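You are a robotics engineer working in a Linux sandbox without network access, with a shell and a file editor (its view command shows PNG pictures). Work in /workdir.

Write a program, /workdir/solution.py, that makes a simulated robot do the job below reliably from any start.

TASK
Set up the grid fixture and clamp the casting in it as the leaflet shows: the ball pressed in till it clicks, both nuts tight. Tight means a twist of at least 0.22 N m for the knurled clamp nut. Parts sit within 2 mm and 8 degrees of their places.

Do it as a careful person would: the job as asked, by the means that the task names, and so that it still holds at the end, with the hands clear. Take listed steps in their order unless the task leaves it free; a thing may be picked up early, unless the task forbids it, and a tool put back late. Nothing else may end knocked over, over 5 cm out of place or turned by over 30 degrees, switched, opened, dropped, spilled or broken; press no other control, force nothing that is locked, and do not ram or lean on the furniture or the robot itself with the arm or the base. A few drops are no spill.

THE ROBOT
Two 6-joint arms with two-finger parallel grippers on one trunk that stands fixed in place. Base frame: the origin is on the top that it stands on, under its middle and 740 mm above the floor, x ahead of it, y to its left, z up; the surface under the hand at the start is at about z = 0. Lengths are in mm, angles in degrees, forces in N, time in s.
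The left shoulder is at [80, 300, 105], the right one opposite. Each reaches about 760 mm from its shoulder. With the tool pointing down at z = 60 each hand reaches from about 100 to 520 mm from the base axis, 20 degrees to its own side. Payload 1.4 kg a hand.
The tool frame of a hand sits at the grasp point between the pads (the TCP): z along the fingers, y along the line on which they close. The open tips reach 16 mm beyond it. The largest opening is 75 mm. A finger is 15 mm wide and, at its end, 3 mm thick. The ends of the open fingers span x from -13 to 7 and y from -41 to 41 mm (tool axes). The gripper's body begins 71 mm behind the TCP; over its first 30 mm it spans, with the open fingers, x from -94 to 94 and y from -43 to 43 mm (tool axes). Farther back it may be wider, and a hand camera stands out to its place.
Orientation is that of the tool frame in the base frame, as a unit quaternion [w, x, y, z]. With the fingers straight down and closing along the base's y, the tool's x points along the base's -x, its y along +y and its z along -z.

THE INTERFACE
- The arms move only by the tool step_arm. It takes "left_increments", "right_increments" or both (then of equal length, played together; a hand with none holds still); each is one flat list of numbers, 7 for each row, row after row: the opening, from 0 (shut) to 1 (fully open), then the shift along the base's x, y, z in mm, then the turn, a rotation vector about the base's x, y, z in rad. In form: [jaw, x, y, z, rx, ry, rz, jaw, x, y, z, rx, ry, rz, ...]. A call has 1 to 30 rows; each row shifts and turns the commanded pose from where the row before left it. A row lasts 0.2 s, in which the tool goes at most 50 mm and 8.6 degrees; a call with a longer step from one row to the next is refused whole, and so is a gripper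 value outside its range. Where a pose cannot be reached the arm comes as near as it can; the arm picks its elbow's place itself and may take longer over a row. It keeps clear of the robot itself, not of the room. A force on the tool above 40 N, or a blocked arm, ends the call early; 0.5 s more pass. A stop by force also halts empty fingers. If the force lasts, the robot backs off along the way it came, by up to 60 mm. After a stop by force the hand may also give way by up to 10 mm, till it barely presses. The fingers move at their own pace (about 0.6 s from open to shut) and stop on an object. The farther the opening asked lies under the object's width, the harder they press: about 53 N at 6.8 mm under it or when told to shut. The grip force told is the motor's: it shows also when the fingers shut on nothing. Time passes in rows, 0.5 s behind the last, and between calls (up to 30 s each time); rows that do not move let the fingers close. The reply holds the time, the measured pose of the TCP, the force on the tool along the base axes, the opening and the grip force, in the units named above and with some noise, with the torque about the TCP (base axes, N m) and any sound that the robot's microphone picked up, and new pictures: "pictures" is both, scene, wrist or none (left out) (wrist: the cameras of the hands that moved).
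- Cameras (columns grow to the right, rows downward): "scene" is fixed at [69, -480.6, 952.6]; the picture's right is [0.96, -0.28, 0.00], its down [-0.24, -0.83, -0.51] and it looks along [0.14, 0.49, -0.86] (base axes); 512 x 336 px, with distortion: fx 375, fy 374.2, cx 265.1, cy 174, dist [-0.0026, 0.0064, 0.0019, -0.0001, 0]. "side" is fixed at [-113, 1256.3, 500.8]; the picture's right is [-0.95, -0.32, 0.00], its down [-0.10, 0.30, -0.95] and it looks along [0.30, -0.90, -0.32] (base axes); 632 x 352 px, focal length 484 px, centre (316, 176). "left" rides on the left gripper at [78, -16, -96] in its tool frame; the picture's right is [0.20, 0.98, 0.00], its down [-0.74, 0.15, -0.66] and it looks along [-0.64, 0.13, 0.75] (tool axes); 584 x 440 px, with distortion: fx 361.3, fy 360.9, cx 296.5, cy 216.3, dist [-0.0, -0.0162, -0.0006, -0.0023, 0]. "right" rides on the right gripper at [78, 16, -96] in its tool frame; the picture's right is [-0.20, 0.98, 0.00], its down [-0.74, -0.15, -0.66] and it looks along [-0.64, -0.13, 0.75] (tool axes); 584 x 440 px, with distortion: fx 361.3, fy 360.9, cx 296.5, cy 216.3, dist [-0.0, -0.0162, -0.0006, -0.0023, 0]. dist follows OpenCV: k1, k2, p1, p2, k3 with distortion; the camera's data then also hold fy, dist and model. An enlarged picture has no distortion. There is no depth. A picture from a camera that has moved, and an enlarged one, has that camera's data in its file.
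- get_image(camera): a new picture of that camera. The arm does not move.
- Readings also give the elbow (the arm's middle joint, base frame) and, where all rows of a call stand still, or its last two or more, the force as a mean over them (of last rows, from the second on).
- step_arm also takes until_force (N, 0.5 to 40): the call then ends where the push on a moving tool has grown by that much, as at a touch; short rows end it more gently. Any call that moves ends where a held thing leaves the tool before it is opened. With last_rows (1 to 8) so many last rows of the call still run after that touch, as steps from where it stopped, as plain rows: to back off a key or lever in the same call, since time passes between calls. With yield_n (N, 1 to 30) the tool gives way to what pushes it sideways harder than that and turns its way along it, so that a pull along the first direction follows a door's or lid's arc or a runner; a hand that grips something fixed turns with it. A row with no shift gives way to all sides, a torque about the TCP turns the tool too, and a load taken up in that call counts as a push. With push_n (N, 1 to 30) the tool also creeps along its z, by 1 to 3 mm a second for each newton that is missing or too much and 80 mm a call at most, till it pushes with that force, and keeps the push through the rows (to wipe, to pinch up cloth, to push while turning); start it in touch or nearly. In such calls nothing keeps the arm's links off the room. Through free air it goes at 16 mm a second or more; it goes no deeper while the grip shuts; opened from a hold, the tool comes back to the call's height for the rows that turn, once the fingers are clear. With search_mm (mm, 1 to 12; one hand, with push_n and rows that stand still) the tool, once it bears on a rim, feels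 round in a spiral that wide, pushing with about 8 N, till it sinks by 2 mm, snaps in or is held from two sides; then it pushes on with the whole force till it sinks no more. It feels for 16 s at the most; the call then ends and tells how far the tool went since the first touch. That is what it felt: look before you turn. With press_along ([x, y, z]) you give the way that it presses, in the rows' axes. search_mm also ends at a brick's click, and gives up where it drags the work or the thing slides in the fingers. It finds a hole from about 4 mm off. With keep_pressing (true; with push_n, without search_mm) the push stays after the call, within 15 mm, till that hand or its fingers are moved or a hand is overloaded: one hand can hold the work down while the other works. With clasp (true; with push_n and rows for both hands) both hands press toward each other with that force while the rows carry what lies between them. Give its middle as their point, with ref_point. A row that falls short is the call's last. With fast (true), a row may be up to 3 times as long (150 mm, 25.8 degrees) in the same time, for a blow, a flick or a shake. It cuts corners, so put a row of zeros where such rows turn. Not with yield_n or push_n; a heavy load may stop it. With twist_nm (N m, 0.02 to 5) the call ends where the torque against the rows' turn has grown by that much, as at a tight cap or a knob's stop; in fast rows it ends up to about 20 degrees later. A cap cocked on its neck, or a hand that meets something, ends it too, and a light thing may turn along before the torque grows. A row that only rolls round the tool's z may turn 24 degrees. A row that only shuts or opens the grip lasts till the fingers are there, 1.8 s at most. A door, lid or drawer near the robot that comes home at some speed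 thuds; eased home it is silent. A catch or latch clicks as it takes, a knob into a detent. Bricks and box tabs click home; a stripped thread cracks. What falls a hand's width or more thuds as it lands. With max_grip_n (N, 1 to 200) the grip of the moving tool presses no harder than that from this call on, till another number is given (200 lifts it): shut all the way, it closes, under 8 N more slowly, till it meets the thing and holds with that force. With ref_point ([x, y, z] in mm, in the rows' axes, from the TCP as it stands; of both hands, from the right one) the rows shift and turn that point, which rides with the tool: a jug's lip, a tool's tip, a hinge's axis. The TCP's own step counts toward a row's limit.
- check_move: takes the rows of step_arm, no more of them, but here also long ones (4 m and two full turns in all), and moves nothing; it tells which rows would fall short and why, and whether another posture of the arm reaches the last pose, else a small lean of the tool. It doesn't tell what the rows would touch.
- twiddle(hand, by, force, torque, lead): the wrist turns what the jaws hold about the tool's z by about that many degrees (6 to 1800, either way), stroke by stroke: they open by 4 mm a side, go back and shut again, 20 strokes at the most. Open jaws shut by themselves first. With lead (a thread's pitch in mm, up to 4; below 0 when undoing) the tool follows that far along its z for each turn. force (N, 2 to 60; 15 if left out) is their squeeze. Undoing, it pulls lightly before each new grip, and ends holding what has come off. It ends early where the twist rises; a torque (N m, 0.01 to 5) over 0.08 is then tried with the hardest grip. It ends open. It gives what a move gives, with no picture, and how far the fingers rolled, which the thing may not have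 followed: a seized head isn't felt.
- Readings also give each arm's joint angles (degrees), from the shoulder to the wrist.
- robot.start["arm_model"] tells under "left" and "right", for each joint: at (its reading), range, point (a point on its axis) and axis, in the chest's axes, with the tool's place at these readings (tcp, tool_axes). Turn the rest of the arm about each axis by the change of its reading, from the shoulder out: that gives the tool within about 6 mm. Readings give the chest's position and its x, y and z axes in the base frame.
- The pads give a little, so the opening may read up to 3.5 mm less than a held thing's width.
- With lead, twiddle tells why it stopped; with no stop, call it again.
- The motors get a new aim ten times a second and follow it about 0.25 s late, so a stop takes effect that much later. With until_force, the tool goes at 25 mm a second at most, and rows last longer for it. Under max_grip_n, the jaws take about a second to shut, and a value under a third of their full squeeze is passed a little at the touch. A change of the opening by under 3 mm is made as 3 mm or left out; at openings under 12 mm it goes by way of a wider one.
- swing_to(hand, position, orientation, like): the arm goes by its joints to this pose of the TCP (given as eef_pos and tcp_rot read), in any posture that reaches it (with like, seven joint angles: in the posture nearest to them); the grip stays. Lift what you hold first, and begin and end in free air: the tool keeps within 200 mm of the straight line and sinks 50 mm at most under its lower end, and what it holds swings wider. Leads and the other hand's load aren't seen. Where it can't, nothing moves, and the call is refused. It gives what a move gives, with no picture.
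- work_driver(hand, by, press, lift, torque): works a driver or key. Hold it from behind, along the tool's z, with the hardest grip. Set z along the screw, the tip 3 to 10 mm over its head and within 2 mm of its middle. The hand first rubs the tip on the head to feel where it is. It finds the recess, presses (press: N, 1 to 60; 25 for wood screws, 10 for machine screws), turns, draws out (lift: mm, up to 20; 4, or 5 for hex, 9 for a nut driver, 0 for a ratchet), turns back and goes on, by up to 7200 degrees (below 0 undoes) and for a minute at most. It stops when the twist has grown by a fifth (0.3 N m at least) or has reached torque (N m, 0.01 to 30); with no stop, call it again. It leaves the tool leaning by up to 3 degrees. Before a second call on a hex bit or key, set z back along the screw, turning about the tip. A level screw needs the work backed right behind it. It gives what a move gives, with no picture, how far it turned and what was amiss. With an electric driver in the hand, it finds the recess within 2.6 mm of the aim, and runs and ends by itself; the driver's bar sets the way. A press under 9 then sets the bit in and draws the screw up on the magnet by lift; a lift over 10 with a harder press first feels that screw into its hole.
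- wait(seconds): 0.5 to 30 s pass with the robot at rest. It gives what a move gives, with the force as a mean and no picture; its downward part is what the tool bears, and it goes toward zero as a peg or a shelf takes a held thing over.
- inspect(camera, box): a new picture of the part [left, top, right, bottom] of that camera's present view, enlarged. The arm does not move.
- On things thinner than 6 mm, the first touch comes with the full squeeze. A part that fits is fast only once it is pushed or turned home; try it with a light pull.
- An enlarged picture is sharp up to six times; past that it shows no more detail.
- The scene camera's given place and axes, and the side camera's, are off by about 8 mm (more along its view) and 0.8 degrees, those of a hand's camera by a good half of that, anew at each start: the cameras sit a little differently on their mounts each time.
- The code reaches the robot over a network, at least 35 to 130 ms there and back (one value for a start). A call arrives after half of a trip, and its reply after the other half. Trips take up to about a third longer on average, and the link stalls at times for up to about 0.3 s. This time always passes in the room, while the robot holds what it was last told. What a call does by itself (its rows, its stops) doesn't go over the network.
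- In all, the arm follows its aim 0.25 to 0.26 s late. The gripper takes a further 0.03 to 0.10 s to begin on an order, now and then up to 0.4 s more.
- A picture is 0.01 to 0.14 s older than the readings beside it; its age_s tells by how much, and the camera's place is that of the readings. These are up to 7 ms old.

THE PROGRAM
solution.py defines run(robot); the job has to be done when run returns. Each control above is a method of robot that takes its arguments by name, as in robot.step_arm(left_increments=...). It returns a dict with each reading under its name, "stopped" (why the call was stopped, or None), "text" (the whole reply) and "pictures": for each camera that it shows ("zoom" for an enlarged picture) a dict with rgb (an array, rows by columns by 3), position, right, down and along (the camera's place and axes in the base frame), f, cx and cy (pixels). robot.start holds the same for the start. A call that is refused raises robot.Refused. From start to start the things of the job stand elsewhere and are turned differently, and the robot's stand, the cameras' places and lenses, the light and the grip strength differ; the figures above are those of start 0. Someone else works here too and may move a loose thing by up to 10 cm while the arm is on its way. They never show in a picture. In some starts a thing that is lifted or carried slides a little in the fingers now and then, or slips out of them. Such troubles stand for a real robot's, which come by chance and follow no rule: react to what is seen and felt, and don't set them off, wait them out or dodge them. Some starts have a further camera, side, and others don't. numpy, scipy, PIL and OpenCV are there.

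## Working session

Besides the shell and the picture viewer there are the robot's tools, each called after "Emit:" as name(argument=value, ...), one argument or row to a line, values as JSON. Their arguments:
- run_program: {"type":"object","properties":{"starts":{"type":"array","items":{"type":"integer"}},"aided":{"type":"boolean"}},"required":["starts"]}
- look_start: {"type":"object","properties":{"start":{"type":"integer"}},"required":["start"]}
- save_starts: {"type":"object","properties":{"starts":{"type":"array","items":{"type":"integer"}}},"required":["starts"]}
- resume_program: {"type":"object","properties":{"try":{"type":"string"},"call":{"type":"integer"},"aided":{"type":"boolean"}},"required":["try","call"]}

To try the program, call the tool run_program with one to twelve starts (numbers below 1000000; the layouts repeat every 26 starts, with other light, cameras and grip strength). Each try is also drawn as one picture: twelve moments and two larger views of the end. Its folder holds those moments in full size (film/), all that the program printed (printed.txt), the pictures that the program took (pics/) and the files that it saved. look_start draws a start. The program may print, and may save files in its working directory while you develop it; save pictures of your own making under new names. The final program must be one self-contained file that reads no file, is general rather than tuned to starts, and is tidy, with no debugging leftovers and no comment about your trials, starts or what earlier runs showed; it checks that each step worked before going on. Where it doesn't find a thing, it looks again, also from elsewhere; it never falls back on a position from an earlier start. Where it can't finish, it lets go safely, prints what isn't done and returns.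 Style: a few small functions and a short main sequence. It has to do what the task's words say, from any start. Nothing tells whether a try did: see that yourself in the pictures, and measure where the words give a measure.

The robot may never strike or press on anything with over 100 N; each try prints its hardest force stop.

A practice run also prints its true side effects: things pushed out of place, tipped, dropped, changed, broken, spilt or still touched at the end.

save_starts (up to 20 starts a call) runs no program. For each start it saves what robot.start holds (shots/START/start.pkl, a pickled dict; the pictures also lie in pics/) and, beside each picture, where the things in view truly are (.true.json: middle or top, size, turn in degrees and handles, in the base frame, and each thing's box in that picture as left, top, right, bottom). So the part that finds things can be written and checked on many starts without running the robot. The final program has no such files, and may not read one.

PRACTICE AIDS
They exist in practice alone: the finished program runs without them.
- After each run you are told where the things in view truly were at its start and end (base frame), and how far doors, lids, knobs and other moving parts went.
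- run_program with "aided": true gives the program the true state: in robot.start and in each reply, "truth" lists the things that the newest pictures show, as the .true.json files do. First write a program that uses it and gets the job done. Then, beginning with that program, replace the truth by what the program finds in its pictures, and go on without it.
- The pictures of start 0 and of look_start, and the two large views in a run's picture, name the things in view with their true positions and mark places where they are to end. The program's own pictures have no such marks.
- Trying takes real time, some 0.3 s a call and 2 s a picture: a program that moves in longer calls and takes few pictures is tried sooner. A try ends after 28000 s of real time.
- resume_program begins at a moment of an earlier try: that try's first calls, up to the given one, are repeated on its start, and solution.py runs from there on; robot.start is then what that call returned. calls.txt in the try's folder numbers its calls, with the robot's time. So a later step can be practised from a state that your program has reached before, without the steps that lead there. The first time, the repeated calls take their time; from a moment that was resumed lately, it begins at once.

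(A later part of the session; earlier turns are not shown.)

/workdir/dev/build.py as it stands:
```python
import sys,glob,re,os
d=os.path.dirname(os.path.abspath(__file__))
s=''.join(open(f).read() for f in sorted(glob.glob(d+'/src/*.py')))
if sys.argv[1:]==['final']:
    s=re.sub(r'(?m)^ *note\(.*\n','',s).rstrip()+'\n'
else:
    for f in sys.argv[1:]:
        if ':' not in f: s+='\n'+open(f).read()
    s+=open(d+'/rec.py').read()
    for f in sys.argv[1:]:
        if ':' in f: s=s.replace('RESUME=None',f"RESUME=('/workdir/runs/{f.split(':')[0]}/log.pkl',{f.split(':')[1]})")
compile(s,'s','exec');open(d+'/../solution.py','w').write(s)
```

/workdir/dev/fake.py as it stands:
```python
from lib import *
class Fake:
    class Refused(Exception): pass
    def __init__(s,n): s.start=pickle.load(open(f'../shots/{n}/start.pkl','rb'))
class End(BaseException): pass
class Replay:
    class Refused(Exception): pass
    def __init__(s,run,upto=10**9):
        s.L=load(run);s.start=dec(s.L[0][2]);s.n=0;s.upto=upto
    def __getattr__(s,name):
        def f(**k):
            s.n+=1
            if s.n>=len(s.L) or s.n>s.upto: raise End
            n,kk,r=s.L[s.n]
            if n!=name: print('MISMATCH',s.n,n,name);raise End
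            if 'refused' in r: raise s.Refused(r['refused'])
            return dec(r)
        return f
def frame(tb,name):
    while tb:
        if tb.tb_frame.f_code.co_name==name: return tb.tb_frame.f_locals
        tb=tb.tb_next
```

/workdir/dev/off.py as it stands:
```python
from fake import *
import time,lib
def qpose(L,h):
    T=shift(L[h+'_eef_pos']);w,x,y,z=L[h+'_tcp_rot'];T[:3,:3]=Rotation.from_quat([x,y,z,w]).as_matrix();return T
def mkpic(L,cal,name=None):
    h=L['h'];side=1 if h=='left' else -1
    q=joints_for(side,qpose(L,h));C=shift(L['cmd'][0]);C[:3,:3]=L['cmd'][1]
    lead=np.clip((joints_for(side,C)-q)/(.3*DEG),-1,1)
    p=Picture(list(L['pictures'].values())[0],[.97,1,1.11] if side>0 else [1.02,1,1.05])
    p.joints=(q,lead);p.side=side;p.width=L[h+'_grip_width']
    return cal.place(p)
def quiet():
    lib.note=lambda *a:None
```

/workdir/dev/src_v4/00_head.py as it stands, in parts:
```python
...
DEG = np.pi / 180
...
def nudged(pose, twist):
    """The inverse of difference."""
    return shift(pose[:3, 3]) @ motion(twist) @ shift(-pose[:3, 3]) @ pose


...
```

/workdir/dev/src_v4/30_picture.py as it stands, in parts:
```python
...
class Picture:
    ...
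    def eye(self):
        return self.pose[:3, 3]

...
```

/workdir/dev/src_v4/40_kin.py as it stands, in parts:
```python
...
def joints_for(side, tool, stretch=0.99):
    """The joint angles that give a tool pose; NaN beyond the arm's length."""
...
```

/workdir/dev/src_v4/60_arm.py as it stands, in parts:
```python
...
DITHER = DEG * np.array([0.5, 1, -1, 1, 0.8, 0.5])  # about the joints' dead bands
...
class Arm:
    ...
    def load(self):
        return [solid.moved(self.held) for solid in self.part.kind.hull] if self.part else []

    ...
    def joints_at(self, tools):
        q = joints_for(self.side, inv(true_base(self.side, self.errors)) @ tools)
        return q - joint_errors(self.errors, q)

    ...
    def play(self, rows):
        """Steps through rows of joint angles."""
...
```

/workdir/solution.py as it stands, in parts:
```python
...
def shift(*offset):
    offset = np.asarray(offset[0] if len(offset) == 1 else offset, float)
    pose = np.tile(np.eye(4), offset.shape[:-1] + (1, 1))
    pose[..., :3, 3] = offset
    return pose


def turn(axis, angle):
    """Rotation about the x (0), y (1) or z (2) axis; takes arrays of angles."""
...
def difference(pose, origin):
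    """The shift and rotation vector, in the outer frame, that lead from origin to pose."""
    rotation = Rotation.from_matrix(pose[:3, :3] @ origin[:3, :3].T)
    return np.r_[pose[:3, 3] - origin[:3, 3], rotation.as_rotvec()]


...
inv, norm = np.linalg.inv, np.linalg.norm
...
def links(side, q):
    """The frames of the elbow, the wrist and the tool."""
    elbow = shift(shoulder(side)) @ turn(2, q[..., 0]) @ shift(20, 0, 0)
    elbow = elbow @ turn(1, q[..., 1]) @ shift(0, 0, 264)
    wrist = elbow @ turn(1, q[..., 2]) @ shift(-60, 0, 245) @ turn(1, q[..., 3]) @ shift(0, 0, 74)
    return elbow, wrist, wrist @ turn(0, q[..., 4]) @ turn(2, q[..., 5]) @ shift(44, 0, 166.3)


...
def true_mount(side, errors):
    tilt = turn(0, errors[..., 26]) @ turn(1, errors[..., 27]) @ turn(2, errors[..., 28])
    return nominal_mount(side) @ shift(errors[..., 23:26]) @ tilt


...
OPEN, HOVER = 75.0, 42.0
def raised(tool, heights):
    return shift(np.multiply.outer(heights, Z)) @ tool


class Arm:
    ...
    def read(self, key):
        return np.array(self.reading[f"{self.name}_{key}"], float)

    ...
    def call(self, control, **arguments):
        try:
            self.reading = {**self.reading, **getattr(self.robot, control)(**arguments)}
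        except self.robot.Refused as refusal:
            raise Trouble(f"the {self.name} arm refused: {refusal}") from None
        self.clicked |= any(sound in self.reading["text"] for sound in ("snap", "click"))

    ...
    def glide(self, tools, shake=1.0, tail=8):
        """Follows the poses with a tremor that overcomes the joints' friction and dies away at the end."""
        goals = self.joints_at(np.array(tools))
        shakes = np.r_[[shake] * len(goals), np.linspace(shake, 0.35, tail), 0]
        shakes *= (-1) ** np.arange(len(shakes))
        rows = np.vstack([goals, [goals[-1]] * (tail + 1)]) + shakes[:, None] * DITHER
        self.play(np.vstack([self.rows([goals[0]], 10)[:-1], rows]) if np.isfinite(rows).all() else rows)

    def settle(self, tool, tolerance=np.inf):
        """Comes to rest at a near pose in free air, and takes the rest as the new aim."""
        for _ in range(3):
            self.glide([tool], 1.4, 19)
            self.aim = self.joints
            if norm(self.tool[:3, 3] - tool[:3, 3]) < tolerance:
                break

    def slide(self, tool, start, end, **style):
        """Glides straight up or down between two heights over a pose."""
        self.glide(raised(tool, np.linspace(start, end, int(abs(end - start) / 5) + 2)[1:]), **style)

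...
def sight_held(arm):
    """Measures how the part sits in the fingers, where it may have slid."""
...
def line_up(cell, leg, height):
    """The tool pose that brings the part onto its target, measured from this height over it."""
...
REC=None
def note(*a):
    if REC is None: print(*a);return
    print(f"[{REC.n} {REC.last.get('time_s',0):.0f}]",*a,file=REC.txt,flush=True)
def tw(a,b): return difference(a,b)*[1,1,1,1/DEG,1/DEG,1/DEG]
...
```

```bash
cd /workdir/dev; python3 build.py; diff ../solution.py ../runs/025_start5/solution.py && echo same; grep -n "^12[6-9]\|^13[0-6]" ../runs/025_start5/calls.txt | cut -c1-150; cat > exp/i1.py <<'E'
_insert=insert
class Done(BaseException): pass
def raw(arm,rows,**k):
    poses = links(arm.side, np.vstack([arm.aim, rows]))[2]
    steps = [[arm.opening / OPEN, *difference(*pair)] for pair in zip(poses[1:], poses)]
    arm.call("step_arm", pictures="none", **{f"{arm.name}_increments": np.ravel(steps).tolist()},**k)
    arm.aim=arm.joints
def insert(cell,leg):
    if REC.n<125: return _insert(cell,leg)
    arm,entry=leg.arm,leg.part.kind.entry
    tool=line_up(cell,leg,entry+20)
    note('cam',(arm.tool@true_mount(arm.side,arm.errors))[:3,3]-leg.target[:3,3])
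    for off in [(0,0),(-1.5,1.5),(1,-3),(4.5,1),(0,3)]:
        t=shift(*off,0)@tool
        arm.settle(raised(t,entry+2),1.0);note('from',off,tw(arm.tool,tool))
        raw(arm,np.array([arm.aim]*3),push_n=8,search_mm=6,press_along=[0,0,-1]);note('searched',tw(arm.tool,tool),arm.read('wrist_force'))
        arm.slide(arm.tool,0,entry+20-difference(arm.tool,tool)[2],tail=2)
        h=arm.held;sight_held(arm);tool=tool@h@inv(arm.held) if 0 else tool
    tool=line_up(cell,leg,entry+20)
    turns=np.arange(14);pat=turn(2,2.4*turns)[:,:3,0]*np.sqrt(turns)[:,None]*1.0
    arm.settle(raised(tool,entry+4),1.0)
    for o in pat:
        t=shift(o)@tool
        arm.glide(raised(t,np.r_[[entry+4]*8,np.linspace(entry+4,entry-7,10)]),tail=3)
        note('peck',o[:2],tw(arm.tool,tool),arm.read('wrist_force'))
    arm.slide(tool,entry-7,entry+20,tail=2);sight_held(arm)
    raise Done
_r0=run
def run(robot):
    try:_r0(robot)
    except Done: pass
E
python3 build.py exp/i1.py 025_start5:129
```

```text
same
126:126 308.0 s step_arm
127:127 309.6 s step_arm
128:128 311.0 s step_arm
129:129 316.6 s step_arm
130:130 321.4 s step_arm
131:131 321.5 s inspect
132:132 321.8 s get_image
133:133 326.9 s step_arm
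134:134 331.7 s step_arm
135:135 336.5 s step_arm
136:136 341.8 s step_arm
```

Emit:
resume_program(
  try="025_start5",
  call=129,
)

```text
start 5: the program ran to its end; ended at 1854 s after 503 calls; force stops 1, the hardest at 47 N; side effects: gf pad1 is still touched; picture: runs/026_start5/film.png
truly, at the start (base frame, mm): yellow rest pad middle [463.0, 328.0, 14.0], turned -111.0 degrees; yellow rest pad middle [260.0, 368.0, 14.0], turned -136.0 degrees; yellow rest pad middle [231.0, 169.0, 14.0], turned -97.0 degrees; blue locating pin middle [290.0, 153.0, 21.0], turned 146.0 degrees; blue locating pin middle [209.0, 86.0, 21.0], turned -6.0 degrees; red heel post middle [441.0, 182.0, 22.0], turned -159.0 degrees; red heel post middle [298.0, 423.0, 22.0], turned 173.0 degrees; bearing cover casting middle [453.0, -356.0, 13.0], turned -67.0 degrees; black strap clamp middle [244.0, -339.0, 6.0], turned 38.0 degrees; black strap clamp middle [136.0, -33.0, 6.0], turned -51.0 degrees; green tooling ball middle [507.0, 26.0, 9.0], turned 65.0 degrees; knurled clamp nut middle [99.0, -129.0, 10.0], turned 128.0 degrees; knurled clamp nut middle [179.0, -421.0, 10.0], turned 36.0 degrees; locator block middle [349.0, 284.0, 9.0], turned -95.0 degrees; fixture leaflet middle [656.0, -37.0, 133.0], turned -93.0 degrees
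truly, at the end (base frame, mm): yellow rest pad middle [440.0, 226.0, 10.0], turned -127.0 degrees; yellow rest pad middle [320.0, -35.0, 55.0], turned 57.0 degrees; yellow rest pad middle [350.0, 25.0, 22.0], turned -98.0 degrees; blue locating pin middle [290.0, 153.0, 21.0], turned 146.0 degrees; blue locating pin middle [209.0, 86.0, 21.0], turned -6.0 degrees; red heel post middle [441.0, 182.0, 22.0], turned -159.0 degrees; red heel post middle [298.0, 423.0, 22.0], turned 173.0 degrees; bearing cover casting middle [453.0, -356.0, 13.0], turned -67.0 degrees; black strap clamp middle [244.0, -339.0, 6.0], turned 38.0 degrees; black strap clamp middle [128.0, -35.0, 6.0], turned -58.0 degrees; green tooling ball middle [507.0, 26.0, 9.0], turned 65.0 degrees; knurled clamp nut middle [99.0, -129.0, 10.0], turned 128.0 degrees; knurled clamp nut middle [179.0, -421.0, 10.0], turned 36.0 degrees; locator block middle [349.0, 284.0, 9.0], turned -95.0 degrees; fixture leaflet middle [656.0, -37.0, 133.0], turned -93.0 degrees
calls 632 real 1243 cpu 250
```

```bash
cd /workdir/dev; grep -v "sweep\|\] plate" ../runs/026_start5/notes.txt | cut -c1-250 | sed -n '26,100p'
```

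```text
[119 0]   plate 1.0 805 [-0.82  0.35 -0.31  0.05 -0.07 -0.18]
[120 0]   seated rest pad 0.73 198 [ 0.12  0.08  0.05 -0.66  0.07 -0.  ]
[120 0] leg rest pad 43.0 left from [442.46 238.87  11.1 ] 0 tilt 33 to [314.12 -39.45  22.  ] 1 tilt 55
[125 0] loose rest pad 0.71 0.59 [-0.62 -2.05 -0.26  1.27 -0.59  5.32]
[126 308]   at grip 40 [ 0.65  0.58  1.09  0.03 -0.38 -0.11] [0.7 0.2 0.7]
[131 0]   held 0.72 222 [-0.69 -0.39 -0.94 -0.18 -0.09  0.28]
[132 0]   plate 0.95 878 [-0.35 -0.05  0.86 -0.04 -0.13  0.3 ]
[132 0] cam [-130.98   10.4    44.37]
[134 362] from (0, 0) [ 0.8   0.58 16.11 -0.04 -0.09  0.06]
[135 381]   > step_arm None ['the left tool went since the first touch: [7.8, 0.0, -2.0]']
[135 381] searched [ 13.31  -9.6    8.53 -13.63  -7.56   1.36] [-1.6  2.3  9.5]
[137 0]   held 0.83 239 [ 0.41 -0.11 -0.98 -0.07 -0.19  0.14]
[140 399] from (-1.5, 1.5) [-3.86  6.56 11.85  1.45  0.48 -0.22]
[141 416]   > step_arm None ['the left tool went since the first touch: [7.0, -0.3, 0.2]']
[141 416] searched [ 3.93  5.43 12.13  2.74  1.14 -1.13] [ 0.   3.6 10.1]
[143 0]   held 0.76 227 [-0.72  0.13  1.35 -0.   -0.21 -0.  ]
[146 433] from (1, -3) [ 1.61 -1.45 12.57  0.05  0.36 -0.05]
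[147 450]   > step_arm None ['the left tool went since the first touch: [4.9, -1.9, -1.4]']
[147 450] searched [ 9.1   0.06 10.44 -7.63  1.15 -4.03] [-4.   1.8  9.7]
[149 0]   held 0.56 197 [ 1.61 -0.29 -4.35 -0.02 18.8  -0.09]
[152 468] from (4.5, 1) [ 2.98  8.77 10.27  1.94  0.51  0.3 ]
[153 485]   > step_arm None ['the left tool went since the first touch: [1.7, -0.2, -8.4]']
[153 485] searched [ 7.38 11.79  1.27 -3.39  0.42 -2.26] [-4.5 -0.1  8.7]
[155 0]   held 0.32 58 [ 0.19  0.58 -0.48 -0.06 14.41  0.36]
[158 504] from (0, 3) [-8.98  3.76  3.05  1.26  2.65 -1.47]
[159 522]   > step_arm None ['the left tool went since the first touch: [0.1, 0.7, -2.4]']
[159 522] searched [ -5.53   0.25  -2.74 -11.16  -4.08  -0.87] [-3.6  0.1  9.7]
[161 0]   held 0.42 88 [-1.    0.71 -2.22  0.03 11.82  0.06]
[163 0]   held 0.4 99 [-0.2   0.07  0.15 -0.07 -3.54 -0.4 ]
[164 0]   plate 0.7 676 [-0.42  1.13 -0.73  0.36 -0.07  0.17]
[165 533]   > step_arm stopped in row 12 (left hand): the force on the tool passed its limit at 47 N (the readings are from after the stop); the commanded pose is now the measured one ['stops so far: 1, the hardest at 47 N', 'stopped in row 12 (left 
[166 536]   > step_arm None ['stops so far: 1, the hardest at 47 N']
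[167 543]   > step_arm None ['stops so far: 1, the hardest at 47 N']
[168 544]   > step_arm None ['stops so far: 1, the hardest at 47 N']
[169 549]   > step_arm None ['stops so far: 1, the hardest at 47 N']
[170 0]   held 0.3 62 [-1.69 -0.74 -2.6  -0.01  7.21  0.09]
[171 554]   > step_arm None ['stops so far: 1, the hardest at 47 N']
[172 556]   > step_arm None ['stops so far: 1, the hardest at 47 N']
[173 559]   > step_arm None ['stops so far: 1, the hardest at 47 N']
[173 559] TROUBLE the left arm: stopped in row 12 (left hand): the force on the tool passed its limit at 47 N (the readings are from after the stop); the commanded pose is now the measured one
[173 559] leg rest pad 35.0 left from [441.21 236.99  11.01] 0 tilt 37 to [ 342.89 -100.05   22.  ] 1 tilt 50
[174 563]   > step_arm None ['stops so far: 1, the hardest at 47 N']
[175 567]   > step_arm None ['stops so far: 1, the hardest at 47 N']
[176 0] TROUBLE the rest pad is no longer where it was
[177 571]   > step_arm None ['stops so far: 1, the hardest at 47 N']
[178 572]   > step_arm None ['stops so far: 1, the hardest at 47 N']
[180 576]   > step_arm None ['stops so far: 1, the hardest at 47 N']
[181 577]   > step_arm None ['stops so far: 1, the hardest at 47 N']
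[183 582]   > step_arm None ['stops so far: 1, the hardest at 47 N']
[184 583]   > step_arm None ['stops so far: 1, the hardest at 47 N']
[186 587]   > step_arm None ['stops so far: 1, the hardest at 47 N']
[187 588]   > step_arm None ['stops so far: 1, the hardest at 47 N']
[189 592]   > step_arm None ['stops so far: 1, the hardest at 47 N']
[190 594]   > step_arm None ['stops so far: 1, the hardest at 47 N']
[192 598]   > step_arm None ['stops so far: 1, the hardest at 47 N']
[193 599]   > step_arm None ['stops so far: 1, the hardest at 47 N']
[195 606]   > step_arm None ['stops so far: 1, the hardest at 47 N']
[196 608]   > step_arm None ['stops so far: 1, the hardest at 47 N']
[198 612]   > step_arm None ['stops so far: 1, the hardest at 47 N']
[199 613]   > step_arm None ['stops so far: 1, the hardest at 47 N']
[201 620]   > step_arm None ['stops so far: 1, the hardest at 47 N']
[202 626]   > step_arm None ['stops so far: 1, the hardest at 47 N']
[203 629]   > step_arm None ['stops so far: 1, the hardest at 47 N']
[204 630]   > step_arm None ['stops so far: 1, the hardest at 47 N']
[206 638]   > step_arm None ['stops so far: 1, the hardest at 47 N']
[207 641]   > step_arm None ['stops so far: 1, the hardest at 47 N']
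[208 644]   > step_arm None ['stops so far: 1, the hardest at 47 N']
[209 645]   > step_arm None ['stops so far: 1, the hardest at 47 N']
[211 649]   > step_arm None ['stops so far: 1, the hardest at 47 N']
[212 654]   > step_arm None ['stops so far: 1, the hardest at 47 N']
[213 655]   > step_arm None ['stops so far: 1, the hardest at 47 N']
[215 659]   > step_arm None ['stops so far: 1, the hardest at 47 N']
[216 660]   > step_arm None ['stops so far: 1, the hardest at 47 N']
[218 664]   > step_arm None ['stops so far: 1, the hardest at 47 N']
[219 665]   > step_arm None ['stops so far: 1, the hardest at 47 N']
```

```bash
cd /workdir/dev; cat > exp/i1.py <<'E'
_insert=insert
class Done(BaseException): pass
def insert(cell,leg):
    if REC.n<125: return _insert(cell,leg)
    try:
        arm,entry=leg.arm,leg.part.kind.entry
        tool=line_up(cell,leg,entry+20)
        turns=np.arange(22);pat=turn(2,2.4*turns)[:,:3,0]*np.sqrt(turns)[:,None]*0.8
        arm.settle(raised(tool,entry+4),1.0)
        for o in pat:
            t=shift(o)@tool
            arm.glide(raised(t,[entry+4]*4),1.3,tail=6);a=tw(arm.tool,tool)
            arm.glide(raised(t,np.linspace(entry+4,entry-7,8)),tail=3)
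            note('peck',o[:2],a[:3],tw(arm.tool,tool),arm.read('wrist_force'))
        arm.slide(tool,entry-7,entry+20,tail=2);sight_held(arm)
    finally: raise Done
_r0=run
def run(robot):
    try:_r0(robot)
    except Done: pass
E
python3 build.py exp/i1.py 025_start5:129
```

```text
(no output)
```

Emit:
resume_program(
  try="025_start5",
  call=129,
)

```text
start 5: the program ran to its end; ended at 492 s after 50 calls; force stops 0; side effects: gf pad0 is still touched; picture: runs/027_start5/film.png
truly, at the start (base frame, mm): yellow rest pad middle [463.0, 328.0, 14.0], turned -111.0 degrees; yellow rest pad middle [260.0, 368.0, 14.0], turned -136.0 degrees; yellow rest pad middle [231.0, 169.0, 14.0], turned -97.0 degrees; blue locating pin middle [290.0, 153.0, 21.0], turned 146.0 degrees; blue locating pin middle [209.0, 86.0, 21.0], turned -6.0 degrees; red heel post middle [441.0, 182.0, 22.0], turned -159.0 degrees; red heel post middle [298.0, 423.0, 22.0], turned 173.0 degrees; bearing cover casting middle [453.0, -356.0, 13.0], turned -67.0 degrees; black strap clamp middle [244.0, -339.0, 6.0], turned 38.0 degrees; black strap clamp middle [136.0, -33.0, 6.0], turned -51.0 degrees; green tooling ball middle [507.0, 26.0, 9.0], turned 65.0 degrees; knurled clamp nut middle [99.0, -129.0, 10.0], turned 128.0 degrees; knurled clamp nut middle [179.0, -421.0, 10.0], turned 36.0 degrees; locator block middle [349.0, 284.0, 9.0], turned -95.0 degrees; fixture leaflet middle [656.0, -37.0, 133.0], turned -93.0 degrees
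truly, at the end (base frame, mm): yellow rest pad middle [319.0, -32.0, 54.0], turned 160.0 degrees; yellow rest pad middle [260.0, 368.0, 14.0], turned -136.0 degrees; yellow rest pad middle [350.0, 25.0, 22.0], turned -98.0 degrees; blue locating pin middle [290.0, 153.0, 21.0], turned 146.0 degrees; blue locating pin middle [209.0, 86.0, 21.0], turned -6.0 degrees; red heel post middle [441.0, 182.0, 22.0], turned -159.0 degrees; red heel post middle [298.0, 423.0, 22.0], turned 173.0 degrees; bearing cover casting middle [453.0, -356.0, 13.0], turned -67.0 degrees; black strap clamp middle [244.0, -339.0, 6.0], turned 38.0 degrees; black strap clamp middle [136.0, -33.0, 6.0], turned -51.0 degrees; green tooling ball middle [507.0, 26.0, 9.0], turned 65.0 degrees; knurled clamp nut middle [99.0, -129.0, 10.0], turned 128.0 degrees; knurled clamp nut middle [179.0, -421.0, 10.0], turned 36.0 degrees; locator block middle [349.0, 284.0, 9.0], turned -95.0 degrees; fixture leaflet middle [656.0, -37.0, 133.0], turned -93.0 degrees
calls 179 real 188 cpu 48
```

```bash
cd /workdir/dev; grep -v "sweep\|\] plate" ../runs/027_start5/notes.txt | cut -c1-250 | sed -n '30,100p'
```

```text
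[126 308]   at grip 40 [ 0.65  0.58  1.09  0.03 -0.38 -0.11] [0.7 0.2 0.7]
[131 0]   held 0.77 242 [-1.04 -0.3  -0.1  -0.18 -0.62  0.2 ]
[132 0]   plate 0.95 877 [-0.3  -0.04  0.88 -0.04 -0.15  0.31]
[135 363] peck [0. 0.] [ 0.54  1.95 18.44] [-0.18 -0.8  13.54 -0.71 -0.36 -0.08] [-0.1  0.9  0.3]
[137 369] peck [-0.59  0.54] [-0.83  1.62 19.34] [ 0.68  0.59 13.33 -0.65 -0.26  0.  ] [-0.3  0.8 -0.7]
[139 375] peck [ 0.1  -1.13] [ 0.08 -0.47 19.32] [ 0.66 -0.82 13.73 -0.61 -0.47 -0.03] [-0.5  2.2  0. ]
[141 381] peck [0.84 1.1 ] [ 0.45  2.11 19.98] [ 1.45  1.34 13.67 -0.66 -0.16  0.01] [-0.9 -0.2  0. ]
[143 387] peck [-1.58 -0.28] [-1.63  1.86 19.35] [-0.45 -0.19 12.92 -0.59 -0.47 -0.02] [ 0.3  1.2 -0.3]
[145 393] peck [ 1.51 -0.96] [ 1.   -0.79 17.97] [ 2.48 -2.17 15.   -1.18 -0.42  0.13] [ 0.2 -1.   0.6]
[147 399] peck [-0.51  1.89] [-0.54  2.83 19.12] [ 0.65  0.67 13.81 -0.95 -0.51 -0.06] [0.  0.3 0.2]
[149 405] peck [-0.98 -1.88] [-1.3  -0.51 19.33] [-0.3  -1.54 14.73 -1.02 -0.43  0.21] [0.  0.9 1. ]
[151 411] peck [2.13 0.78] [ 1.39  0.93 18.83] [ 1.15  0.32 14.55 -1.17 -0.41  0.12] [ 0.  -0.2  1.1]
[153 417] peck [-2.22  0.92] [-3.65  1.01 19.03] [-2.41  0.79 14.54 -0.97 -0.29 -0.03] [-1.   1.8  0.5]
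[155 423] peck [ 1.07 -2.29] [-0.69 -0.59 18.99] [ 0.66 -2.71 14.59 -0.92 -0.3   0.23] [-0.1  0.   0.9]
[157 429] peck [0.79 2.53] [-0.37  4.12 18.23] [ 0.7   2.64 14.6  -0.76 -0.21  0.08] [-0.5  1.5  0.4]
[159 435] peck [-2.4  -1.39] [-3.35 -1.5  21.49] [-1.43 -1.7  14.94 -1.36 -0.55  0.31] [-0.2 -2.8  0.4]
[161 441] peck [ 2.82 -0.62] [ 1.79  1.33 19.34] [ 3.12 -0.97 14.96 -1.04 -0.35  0.07] [ 0.7 -0.2  0.7]
[163 447] peck [-1.72  2.45] [-1.94  3.12 20.62] [-2.29  0.57 13.68 -1.05 -0.32  0.03] [0.4 0.8 1.3]
[165 453] peck [-0.4  -3.07] [-1.57 -1.67 20.01] [-0.31 -3.87 14.73 -1.09 -0.24  0.19] [-0.4  0.8  0.1]
[167 459] peck [2.45 2.06] [ 1.45  4.33 19.73] [ 1.98  2.07 14.66 -1.25 -0.43  0.11] [-2.1  1.1  1.3]
[169 465] peck [-3.3   0.13] [-4.27  1.89 20.56] [-3.16 -0.18 14.64 -0.97 -0.19  0.25] [-0.6  0.1  0.1]
[171 471] peck [ 2.41 -2.39] [ 1.28 -1.58 20.08] [ 2.91 -2.11 14.91 -1.01 -0.34  0.23] [ 0.4 -0.2  0.1]
[173 477] peck [-0.16  3.48] [-1.49  4.65 21.22] [-0.94  2.83 15.03 -1.01 -0.3  -0.19] [ 1.4 -2.6  0.4]
[175 483] peck [-2.29 -2.75] [-1.98 -1.86 21.1 ] [-1.95 -3.76 15.08 -1.29 -0.44  0.07] [ 0.  -1.6  0. ]
[177 489] peck [3.63 0.49] [ 1.69  1.59 20.92] [ 3.81 -1.13 14.64 -1.12 -0.34  0.02] [-0.7  1.   0.2]
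[179 0]   held 0.75 227 [-0.03  0.01  0.06 -0.02  0.05 -0.02]
```

```bash
cd /workdir/dev; cat > exp/i1.py <<'E'
_insert=insert
class Done(BaseException): pass
def insert(cell,leg):
    if REC.n<125: return _insert(cell,leg)
    try:
        arm,entry=leg.arm,leg.part.kind.entry
        tool=line_up(cell,leg,entry+20)
        turns=np.arange(16);pat=turn(2,2.4*turns)[:,:3,0]*np.sqrt(turns)[:,None]*0.9
        arm.settle(raised(tool,entry+4),1.0)
        for sh in (1.0,1.7):
          for o in pat:
            t=shift(o)@tool
            arm.glide(raised(t,[entry+4]*3),sh,tail=2);a=tw(arm.tool,tool)
            arm.glide(raised(t,np.linspace(entry+4,entry-14,14)),sh,tail=4)
            note('peck',sh,o[:2],a[:3],tw(arm.tool,tool),arm.read('wrist_force'),'tip',(arm.tool@arm.held@shift(0,0,-14))[:3,3]-(tool@arm.held)[:3,3])
          arm.slide(tool,entry-14,entry+20,tail=2);sight_held(arm)
    finally: raise Done
_r0=run
def run(robot):
    try:_r0(robot)
    except Done: pass
E
python3 build.py exp/i1.py 025_start5:129
```

```text
(no output)
```

Emit:
resume_program(
  try="025_start5",
  call=129,
)

```text
start 5: the program ran to its end; ended at 577 s after 74 calls; force stops 0; side effects: gf pad0 is still touched; picture: runs/028_start5/film.png
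truly, at the start (base frame, mm): yellow rest pad middle [463.0, 328.0, 14.0], turned -111.0 degrees; yellow rest pad middle [260.0, 368.0, 14.0], turned -136.0 degrees; yellow rest pad middle [231.0, 169.0, 14.0], turned -97.0 degrees; blue locating pin middle [290.0, 153.0, 21.0], turned 146.0 degrees; blue locating pin middle [209.0, 86.0, 21.0], turned -6.0 degrees; red heel post middle [441.0, 182.0, 22.0], turned -159.0 degrees; red heel post middle [298.0, 423.0, 22.0], turned 173.0 degrees; bearing cover casting middle [453.0, -356.0, 13.0], turned -67.0 degrees; black strap clamp middle [244.0, -339.0, 6.0], turned 38.0 degrees; black strap clamp middle [136.0, -33.0, 6.0], turned -51.0 degrees; green tooling ball middle [507.0, 26.0, 9.0], turned 65.0 degrees; knurled clamp nut middle [99.0, -129.0, 10.0], turned 128.0 degrees; knurled clamp nut middle [179.0, -421.0, 10.0], turned 36.0 degrees; locator block middle [349.0, 284.0, 9.0], turned -95.0 degrees; fixture leaflet middle [656.0, -37.0, 133.0], turned -93.0 degrees
truly, at the end (base frame, mm): yellow rest pad middle [319.0, -33.0, 49.0], turned 160.0 degrees; yellow rest pad middle [260.0, 368.0, 14.0], turned -136.0 degrees; yellow rest pad middle [350.0, 25.0, 22.0], turned -98.0 degrees; blue locating pin middle [290.0, 153.0, 21.0], turned 146.0 degrees; blue locating pin middle [209.0, 86.0, 21.0], turned -6.0 degrees; red heel post middle [441.0, 182.0, 22.0], turned -159.0 degrees; red heel post middle [298.0, 423.0, 22.0], turned 173.0 degrees; bearing cover casting middle [453.0, -356.0, 13.0], turned -67.0 degrees; black strap clamp middle [244.0, -339.0, 6.0], turned 38.0 degrees; black strap clamp middle [136.0, -33.0, 6.0], turned -51.0 degrees; green tooling ball middle [507.0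, 26.0, 9.0], turned 65.0 degrees; knurled clamp nut middle [99.0, -129.0, 10.0], turned 128.0 degrees; knurled clamp nut middle [179.0, -421.0, 10.0], turned 36.0 degrees; locator block middle [349.0, 284.0, 9.0], turned -95.0 degrees; fixture leaflet middle [656.0, -37.0, 133.0], turned -93.0 degrees
calls 203 real 220 cpu 48
```

```bash
cd /workdir/dev; grep -v "sweep\|\] plate" ../runs/028_start5/notes.txt | cut -c1-250 | sed -n '30,100p'
```

```text
[126 308]   at grip 40 [ 0.65  0.58  1.09  0.03 -0.38 -0.11] [0.7 0.2 0.7]
[131 0]   held 0.75 228 [-0.97 -0.31 -0.25 -0.21 -0.43  0.25]
[132 0]   plate 0.95 879 [-0.36 -0.07  0.85  0.03 -0.14  0.19]
[137 373] peck 1.0 [0. 0.] [-0.01  0.21 18.52] [ 0.62 -0.85 12.61 -0.32 -1.72  0.16] [-2.1  2.2  4.8] tip [ 1.55 -0.98 -1.02]
[139 379] peck 1.0 [-0.66  0.61] [ 0.24  1.59 16.13] [ 0.22  0.37  4.79 -0.65 -0.29  0.12] [-0.3  1.   0.1] tip [ 0.41  0.06 -9.12]
[141 386] peck 1.0 [ 0.11 -1.27] [ 0.11  0.51 15.29] [ 3.18 -4.96 13.67 -1.48 -1.6   0.24] [-1.1  0.8  3.1] tip [ 4.06 -5.66  0.07]
[143 392] peck 1.0 [0.95 1.24] [ 0.4   2.37 14.59] [ 0.73  0.65  4.36 -0.71 -0.31 -0.06] [-1.5  1.   0.6] tip [ 0.92  0.27 -9.55]
[145 399] peck 1.0 [-1.77 -0.31] [-2.47 -0.15 14.43] [-1.63 -1.01  4.32 -0.5  -0.68  0.12] [ 0.7  1.6 -1. ] tip [-1.24 -1.24 -9.52]
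[147 405] peck 1.0 [ 1.7  -1.08] [-0.12  0.18 14.05] [ 1.1  -1.36 12.71  0.12 -1.34  0.13] [-3.5  1.1  5.3] tip [ 1.83 -1.26 -1.02]
[149 411] peck 1.0 [-0.57  2.13] [-0.99  2.27 15.54] [ 0.86  0.84  5.09 -0.73 -0.43  0.04] [ 0.5 -1.1  1.5] tip [ 1.12  0.48 -8.79]
[151 418] peck 1.0 [-1.1  -2.11] [-0.89 -1.04 14.45] [ 0.91 -6.23 13.21 -1.74 -1.73  0.38] [-1.3  4.   2.4] tip [ 1.86 -7.05 -0.34]
[153 424] peck 1.0 [2.39 0.87] [ 1.05  1.3  14.28] [ 1.1  -0.35 12.45 -0.78 -1.34 -0.21] [-4.   3.6  4.2] tip [ 1.82 -0.79 -1.24]
[155 431] peck 1.0 [-2.5   1.03] [-3.11  2.99 16.38] [-0.36 -0.37  5.37 -0.92 -0.9   0.19] [-0.3 -1.6  0.7] tip [ 0.15 -0.8  -8.41]
[157 437] peck 1.0 [ 1.21 -2.58] [ 0.09 -0.42 14.16] [ 4.67 -6.53 13.74 -1.83 -1.3   0.23] [-0.7  1.2  3.3] tip [ 5.39 -7.42  0.1 ]
[159 443] peck 1.0 [0.89 2.85] [ 0.33  4.47 14.76] [ 1.3   0.72 12.77 -1.37 -1.2   0.2 ] [-2.8  0.1  3.8] tip [ 1.96  0.06 -0.92]
[161 450] peck 1.0 [-2.7  -1.56] [-2.82  1.65 16.19] [-0.2  -0.71  5.75 -0.58 -0.93  0.53] [0.6 0.5 0.3] tip [ 0.34 -0.9  -8.04]
[163 456] peck 1.0 [ 3.17 -0.7 ] [2.28 0.44 9.12] [ 1.1  -0.14  5.23  0.12 -0.32 -0.27] [-3.2  3.6  3.1] tip [ 1.29 -0.12 -8.72]
[165 463] peck 1.0 [-1.94  2.75] [-0.18  1.9  14.34] [-0.03  0.34  5.78 -1.17 -0.55  0.09] [-0.2  0.2  0.2] tip [ 0.3  -0.24 -8.05]
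[167 469] peck 1.0 [-0.45 -3.46] [-0.2  -0.81 13.86] [ 4.82 -7.72 13.5  -2.23 -1.79  0.44] [ 0.  -0.2  4.2] tip [ 5.8  -8.77 -0.01]
[169 0]   held 0.6 179 [ 0.14 -0.01 -0.28 -0.08  1.84  0.11]
[171 478] peck 1.7 [0. 0.] [-1.01  2.1  15.45] [ 0.69  0.12  3.1  -0.09 -0.57 -0.08] [-1.3  0.4  0.6] tip [  0.58   0.18 -10.79]
[173 485] peck 1.7 [-0.66  0.61] [-0.65  0.86 16.57] [ 0.36  0.56  1.16  0.17 -0.3  -0.1 ] [-0.7 -0.6  1.4] tip [  0.12   0.76 -12.78]
[175 491] peck 1.7 [ 0.11 -1.27] [ 0.29  1.36 16.97] [ 0.38  0.18  1.24  0.03 -0.32  0.16] [-1.7  1.4  0.7] tip [  0.16   0.36 -12.7 ]
[177 498] peck 1.7 [0.95 1.24] [ 1.07  2.63 15.12] [ 7.16 -4.16 13.5  -2.27 -2.03  0.69] [-0.3  0.   3.3] tip [ 7.84 -5.07  0.02]
[179 504] peck 1.7 [-1.77 -0.31] [-0.31  0.99 16.84] [-1.28 -0.34  0.58 -0.15 -0.17  0.18] [-0.9  0.3  0.2] tip [ -1.59  -0.26 -13.38]
[181 510] peck 1.7 [ 1.7  -1.08] [ 1.01  0.55 14.35] [ 8.34 -5.98 13.27 -2.26 -2.03  0.7 ] [-0.6  0.6  3.8] tip [ 9.03 -6.88 -0.22]
[183 517] peck 1.7 [-0.57  2.13] [ 0.49  3.4  17.76] [-0.38 -0.13 12.4  -0.68 -1.69  0.11] [-3.6  2.5  5.8] tip [ 0.1  -0.33 -1.24]
[185 523] peck 1.7 [-1.1  -2.11] [-3.5  -0.84 14.77] [ 4.71 -7.8  13.58 -2.61 -2.42  0.93] [-0.6  1.   2. ] tip [ 5.6  -8.83  0.19]
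[187 530] peck 1.7 [2.39 0.87] [-0.12  1.73 15.7 ] [ 7.64 -5.23 13.48 -2.37 -2.27  0.76] [ 0.8 -0.8  3.9] tip [ 8.45 -6.17  0.05]
[189 536] peck 1.7 [-2.5   1.03] [-2.87  3.23 15.72] [-2.11 -0.59  2.02 -1.04 -0.46  0.42] [ 0.3  3.8 -0.1] tip [ -2.25  -0.92 -11.84]
[191 542] peck 1.7 [ 1.21 -2.58] [-0.6  -1.51 14.1 ] [ 6.03 -8.75 13.48 -2.54 -2.26  0.82] [-0.6  0.8  2. ] tip [ 6.83 -9.77  0.06]
[193 549] peck 1.7 [0.89 2.85] [-0.14  4.61 15.29] [ 6.41 -1.48 13.75 -2.48 -2.45  0.87] [-0.9  0.8  2.3] tip [ 7.31 -2.45  0.36]
[195 555] peck 1.7 [-2.7  -1.56] [-4.21  1.35 15.6 ] [ 2.19 -7.24 13.38 -2.26 -2.19  0.82] [0.2 0.6 2. ] tip [ 2.96 -8.12 -0.07]
[197 562] peck 1.7 [ 3.17 -0.7 ] [ 0.74  0.31 15.19] [ 6.75 -5.68 13.54 -2.4  -2.01  0.77] [-0.1  2.2  4.4] tip [ 7.42 -6.64  0.06]
[199 568] peck 1.7 [-1.94  2.75] [-2.05  5.51 15.1 ] [ 0.    0.54  0.28 -0.77 -0.61  0.09] [-0.5  1.  -1.4] tip [ -0.07   0.29 -13.56]
[201 574] peck 1.7 [-0.45 -3.46] [-0.79 -1.83 15.48] [ 4.82 -9.53 13.35 -2.36 -2.18  0.77] [-0.7 -0.1  2.3] tip [  5.58 -10.46  -0.1 ]
[203 0]   held 0.76 232 [-0.26  0.03  0.56  0.12 -2.07 -0.23]
```

```bash
cd /workdir/dev; cat > t48.py <<'E'
from off import *
import re
# regress the joint stiffness from readings
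def J(side,q):
    T=links(side,q)[2];return np.array([difference(links(side,q+1e-4*e)[2],T)/1e-4 for e in np.eye(6)]).T
for run in ['025_start5','025_start4','025_start9','025_start2']:
    L=load(run)
    for h,side in(('left',1),('right',-1)):
        C=None;A=[];B=[];ok=False
        C=qpose(L[0][2],h);R=[]
        for n,k,r in L[1:]:
            if n!='step_arm' or h+'_increments' not in k or 'refused' in r: continue
            for s in np.reshape(k[h+'_increments'],(-1,7)): C=nudged(C,s[1:])
            if r.get('stopped') or 'out of reach' in r['text']: C=qpose(r,h);continue
            q=joints_for(side,qpose(r,h),1.);qc=joints_for(side,C,1.)
            Jq=J(side,q);w=np.r_[np.array(r[h+'_wrist_force'])/1000,r[h+'_wrist_torque']]
            A.append(qc-q);B.append(Jq.T@w);R.append(q)
        A,B=np.array(A),np.array(B);m=np.isfinite(A).all(1);A,B=A[m],B[m]
        dA,dB=np.diff(A,axis=0),np.diff(B,axis=0)
        print(run,h,len(A),'K',np.array([-(dA[:,j]@dB[:,j])/(dA[:,j]@dA[:,j]) for j in range(6)]),'corr',np.array([np.corrcoef(dA[:,j],dB[:,j])[0,1] for j in range(6)]),'sd',dA.std(0)/DEG)
E
export OMP_NUM_THREADS=1 OPENBLAS_NUM_THREADS=1; python3 t48.py
```

```text
025_start5 left 283 K [ 6.95 16.35 36.74 10.44  1.96  3.31] corr [-0.13 -0.32 -0.45 -0.22 -0.11 -0.36] sd [0.51 0.85 0.72 0.82 0.62 0.87]
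025_start5 right 201 K [12.16 -9.54 56.86 11.87  4.82  5.45] corr [-0.13  0.32 -0.75 -0.22 -0.2  -0.31] sd [0.36 0.8  0.75 0.72 0.46 0.51]
025_start4 left 47 K [-7.41 -7.45 25.14  5.09  3.35  9.86] corr [ 0.08  0.17 -0.23 -0.06 -0.23 -0.44] sd [0.37 0.84 0.71 0.64 0.69 0.49]
025_start4 right 475 K [  7.71   5.9   50.87 -11.83   5.73   1.76] corr [-0.17 -0.11 -0.55  0.2  -0.25 -0.18] sd [0.4  0.67 0.64 0.67 0.44 0.57]
025_start9 left 316 K [ 2.77 12.79 37.09  2.08  3.19  1.12] corr [-0.04 -0.23 -0.42 -0.04 -0.13 -0.1 ] sd [0.24 0.64 0.62 0.63 0.4  0.55]
025_start9 right 228 K [15.42 15.21 37.55 -0.74  5.01  1.99] corr [-0.27 -0.23 -0.33  0.01 -0.3  -0.14] sd [0.39 0.7  0.61 0.7  0.58 0.5 ]
025_start2 left 109 K [ 32.76  -1.45  69.68 -14.76   9.4   10.34] corr [-0.24  0.03 -0.6   0.15 -0.51 -0.39] sd [0.23 0.77 0.61 0.55 0.49 0.31]
025_start2 right 432 K [ 3.95  0.6  45.47 -8.31  3.56  2.24] corr [-0.04 -0.01 -0.51  0.13 -0.16 -0.2 ] sd [0.22 0.65 0.68 0.66 0.43 0.65]
```

```bash
cd /workdir/dev; cat > t49.py <<'E'
from off import *
def J(side,q,p):
    T=links(side,q)[2]@p;return np.array([difference(links(side,q+1e-4*e)[2]@p,T)/1e-4 for e in np.eye(6)]).T
L=load('028_start5')
def Q(i): return joints_for(1,qpose(L[i][2],'left'),1.)
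q=Q(171);print(q/DEG)
for i,off in((177,(.95,1.24)),(181,(1.7,-1.08)),(187,(2.39,.87)),(185,(-1.1,-2.11)),(195,(-2.7,-1.56))):
    T=links(1,q)[2];qc=joints_for(1,shift(off[0]-.7,off[1]-.1,-2)@T)
    tip=inv(T)@shift(0,0,-21)@T@shift(0,0,11)
    tau=J(1,q,tip)[2]/1000
    print((Q(i)-qc)/DEG,tau,'K for 4N',4*tau/(Q(i)-qc))
for K in ([80,80,80,10,10,10],[80,80,80,40,10,10],[80,80,80,20,20,20]):
    Jt=J(1,q,tip);print(K,Jt@(Jt[2]/1000/K)*[1,1,1,1/DEG,1/DEG,1/DEG])
E
python3 t49.py
```

```text
[-65.88  12.36 122.01   5.85 -42.39 -43.18]
[ 0.26 -0.68 -0.92 -0.94 -0.7  -0.11] [ 0.   -0.39 -0.34 -0.12 -0.07 -0.  ] K for 4N [  0.   132.23  84.21  29.18  24.36   5.4 ]
[ 0.34 -0.71 -0.81 -1.07 -0.65 -0.03] [ 0.   -0.39 -0.34 -0.12 -0.07 -0.  ] K for 4N [  0.   127.59  95.05  25.5   26.33  20.55]
[ 0.03 -0.64 -0.82 -1.14 -1.07 -0.28] [ 0.   -0.39 -0.34 -0.12 -0.07 -0.  ] K for 4N [  0.   141.55  94.26  24.08  16.04   2.17]
[ 0.09 -0.72 -0.59 -1.5  -1.18 -0.32] [ 0.   -0.39 -0.34 -0.12 -0.07 -0.  ] K for 4N [  0.   125.13 130.25  18.29  14.56   1.88]
[ 0.02 -0.66 -0.9  -0.83 -1.1  -0.36] [ 0.   -0.39 -0.34 -0.12 -0.07 -0.  ] K for 4N [  0.   136.59  85.53  33.1   15.53   1.69]
[80, 80, 80, 10, 10, 10] [ 2.76 -3.12  5.33 -0.98 -0.79  0.28]
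[80, 80, 80, 40, 10, 10] [ 1.97 -1.36  4.26 -0.51 -0.58  0.28]
[80, 80, 80, 20, 20, 20] [ 1.76 -2.41  4.34 -0.73 -0.5   0.14]
```

```bash
cd /workdir/dev; cat > exp/i1.py <<'E'
_insert=insert
class Done(BaseException): pass
def gl(self,tools,shake,tail,force,tip):
    goals = self.joints_at(np.array(tools));q=goals[-1]
    z=(links(self.side,q+1e-3*np.vstack([np.zeros(6),np.eye(6)]))[2]@tip)[:,2,3]
    goals=goals-np.outer(force,(z[1:]-z[0])/[80,80,80,16,12,10])
    shakes = np.r_[[shake] * len(goals), np.linspace(shake, 0.35, tail), 0]
    shakes *= (-1) ** np.arange(len(shakes))
    rows = np.vstack([goals, [goals[-1]] * (tail + 1)]) + shakes[:, None] * DITHER
    self.play(np.vstack([self.rows([goals[0]], 10)[:-1], rows]))
def insert(cell,leg):
    if REC.n<125: return _insert(cell,leg)
    try:
        arm,entry=leg.arm,leg.part.kind.entry
        tool=line_up(cell,leg,entry+20)
        turns=np.arange(16);pat=turn(2,2.4*turns)[:,:3,0]*np.sqrt(turns)[:,None]*0.9
        arm.settle(raised(tool,entry+4),1.0)
        for sh in (1.0,1.4):
          for o in pat:
            t=shift(o)@tool
            arm.glide(raised(t,[entry+4]*3),sh,tail=2);a=tw(arm.tool,tool)
            gl(arm,raised(t,np.r_[np.linspace(entry+4,entry-2,6),np.linspace(entry-2,entry-5,8)]),sh,4,np.r_[np.linspace(0,.5,6),np.linspace(.5,2.5,8)],arm.held@shift(0,0,-14))
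            note('peck',sh,o[:2],a[:3],tw(arm.tool,tool),arm.read('wrist_force'),'tip',(arm.tool@arm.held@shift(0,0,-14))[:3,3]-(tool@arm.held)[:3,3])
          arm.slide(tool,entry-14,entry+20,tail=2);sight_held(arm)
    finally: raise Done
_r0=run
def run(robot):
    try:_r0(robot)
    except Done: pass
E
python3 build.py exp/i1.py 025_start5:129
```

```text
(no output)
```

Emit:
resume_program(
  try="025_start5",
  call=129,
)

```text
start 5: the program ran to its end; ended at 574 s after 72 calls; force stops 0; side effects: gf pad0 is still touched; picture: runs/029_start5/film.png
truly, at the start (base frame, mm): yellow rest pad middle [463.0, 328.0, 14.0], turned -111.0 degrees; yellow rest pad middle [260.0, 368.0, 14.0], turned -136.0 degrees; yellow rest pad middle [231.0, 169.0, 14.0], turned -97.0 degrees; blue locating pin middle [290.0, 153.0, 21.0], turned 146.0 degrees; blue locating pin middle [209.0, 86.0, 21.0], turned -6.0 degrees; red heel post middle [441.0, 182.0, 22.0], turned -159.0 degrees; red heel post middle [298.0, 423.0, 22.0], turned 173.0 degrees; bearing cover casting middle [453.0, -356.0, 13.0], turned -67.0 degrees; black strap clamp middle [244.0, -339.0, 6.0], turned 38.0 degrees; black strap clamp middle [136.0, -33.0, 6.0], turned -51.0 degrees; green tooling ball middle [507.0, 26.0, 9.0], turned 65.0 degrees; knurled clamp nut middle [99.0, -129.0, 10.0], turned 128.0 degrees; knurled clamp nut middle [179.0, -421.0, 10.0], turned 36.0 degrees; locator block middle [349.0, 284.0, 9.0], turned -95.0 degrees; fixture leaflet middle [656.0, -37.0, 133.0], turned -93.0 degrees
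truly, at the end (base frame, mm): yellow rest pad middle [321.0, -35.0, 53.0], turned 160.0 degrees; yellow rest pad middle [260.0, 368.0, 14.0], turned -136.0 degrees; yellow rest pad middle [350.0, 25.0, 22.0], turned -98.0 degrees; blue locating pin middle [290.0, 153.0, 21.0], turned 146.0 degrees; blue locating pin middle [209.0, 86.0, 21.0], turned -6.0 degrees; red heel post middle [441.0, 182.0, 22.0], turned -159.0 degrees; red heel post middle [298.0, 423.0, 22.0], turned 173.0 degrees; bearing cover casting middle [453.0, -356.0, 13.0], turned -67.0 degrees; black strap clamp middle [244.0, -339.0, 6.0], turned 38.0 degrees; black strap clamp middle [136.0, -33.0, 6.0], turned -51.0 degrees; green tooling ball middle [507.0, 26.0, 9.0], turned 65.0 degrees; knurled clamp nut middle [99.0, -129.0, 10.0], turned 128.0 degrees; knurled clamp nut middle [179.0, -421.0, 10.0], turned 36.0 degrees; locator block middle [349.0, 284.0, 9.0], turned -95.0 degrees; fixture leaflet middle [656.0, -37.0, 133.0], turned -93.0 degrees
calls 201 real 228 cpu 49
```

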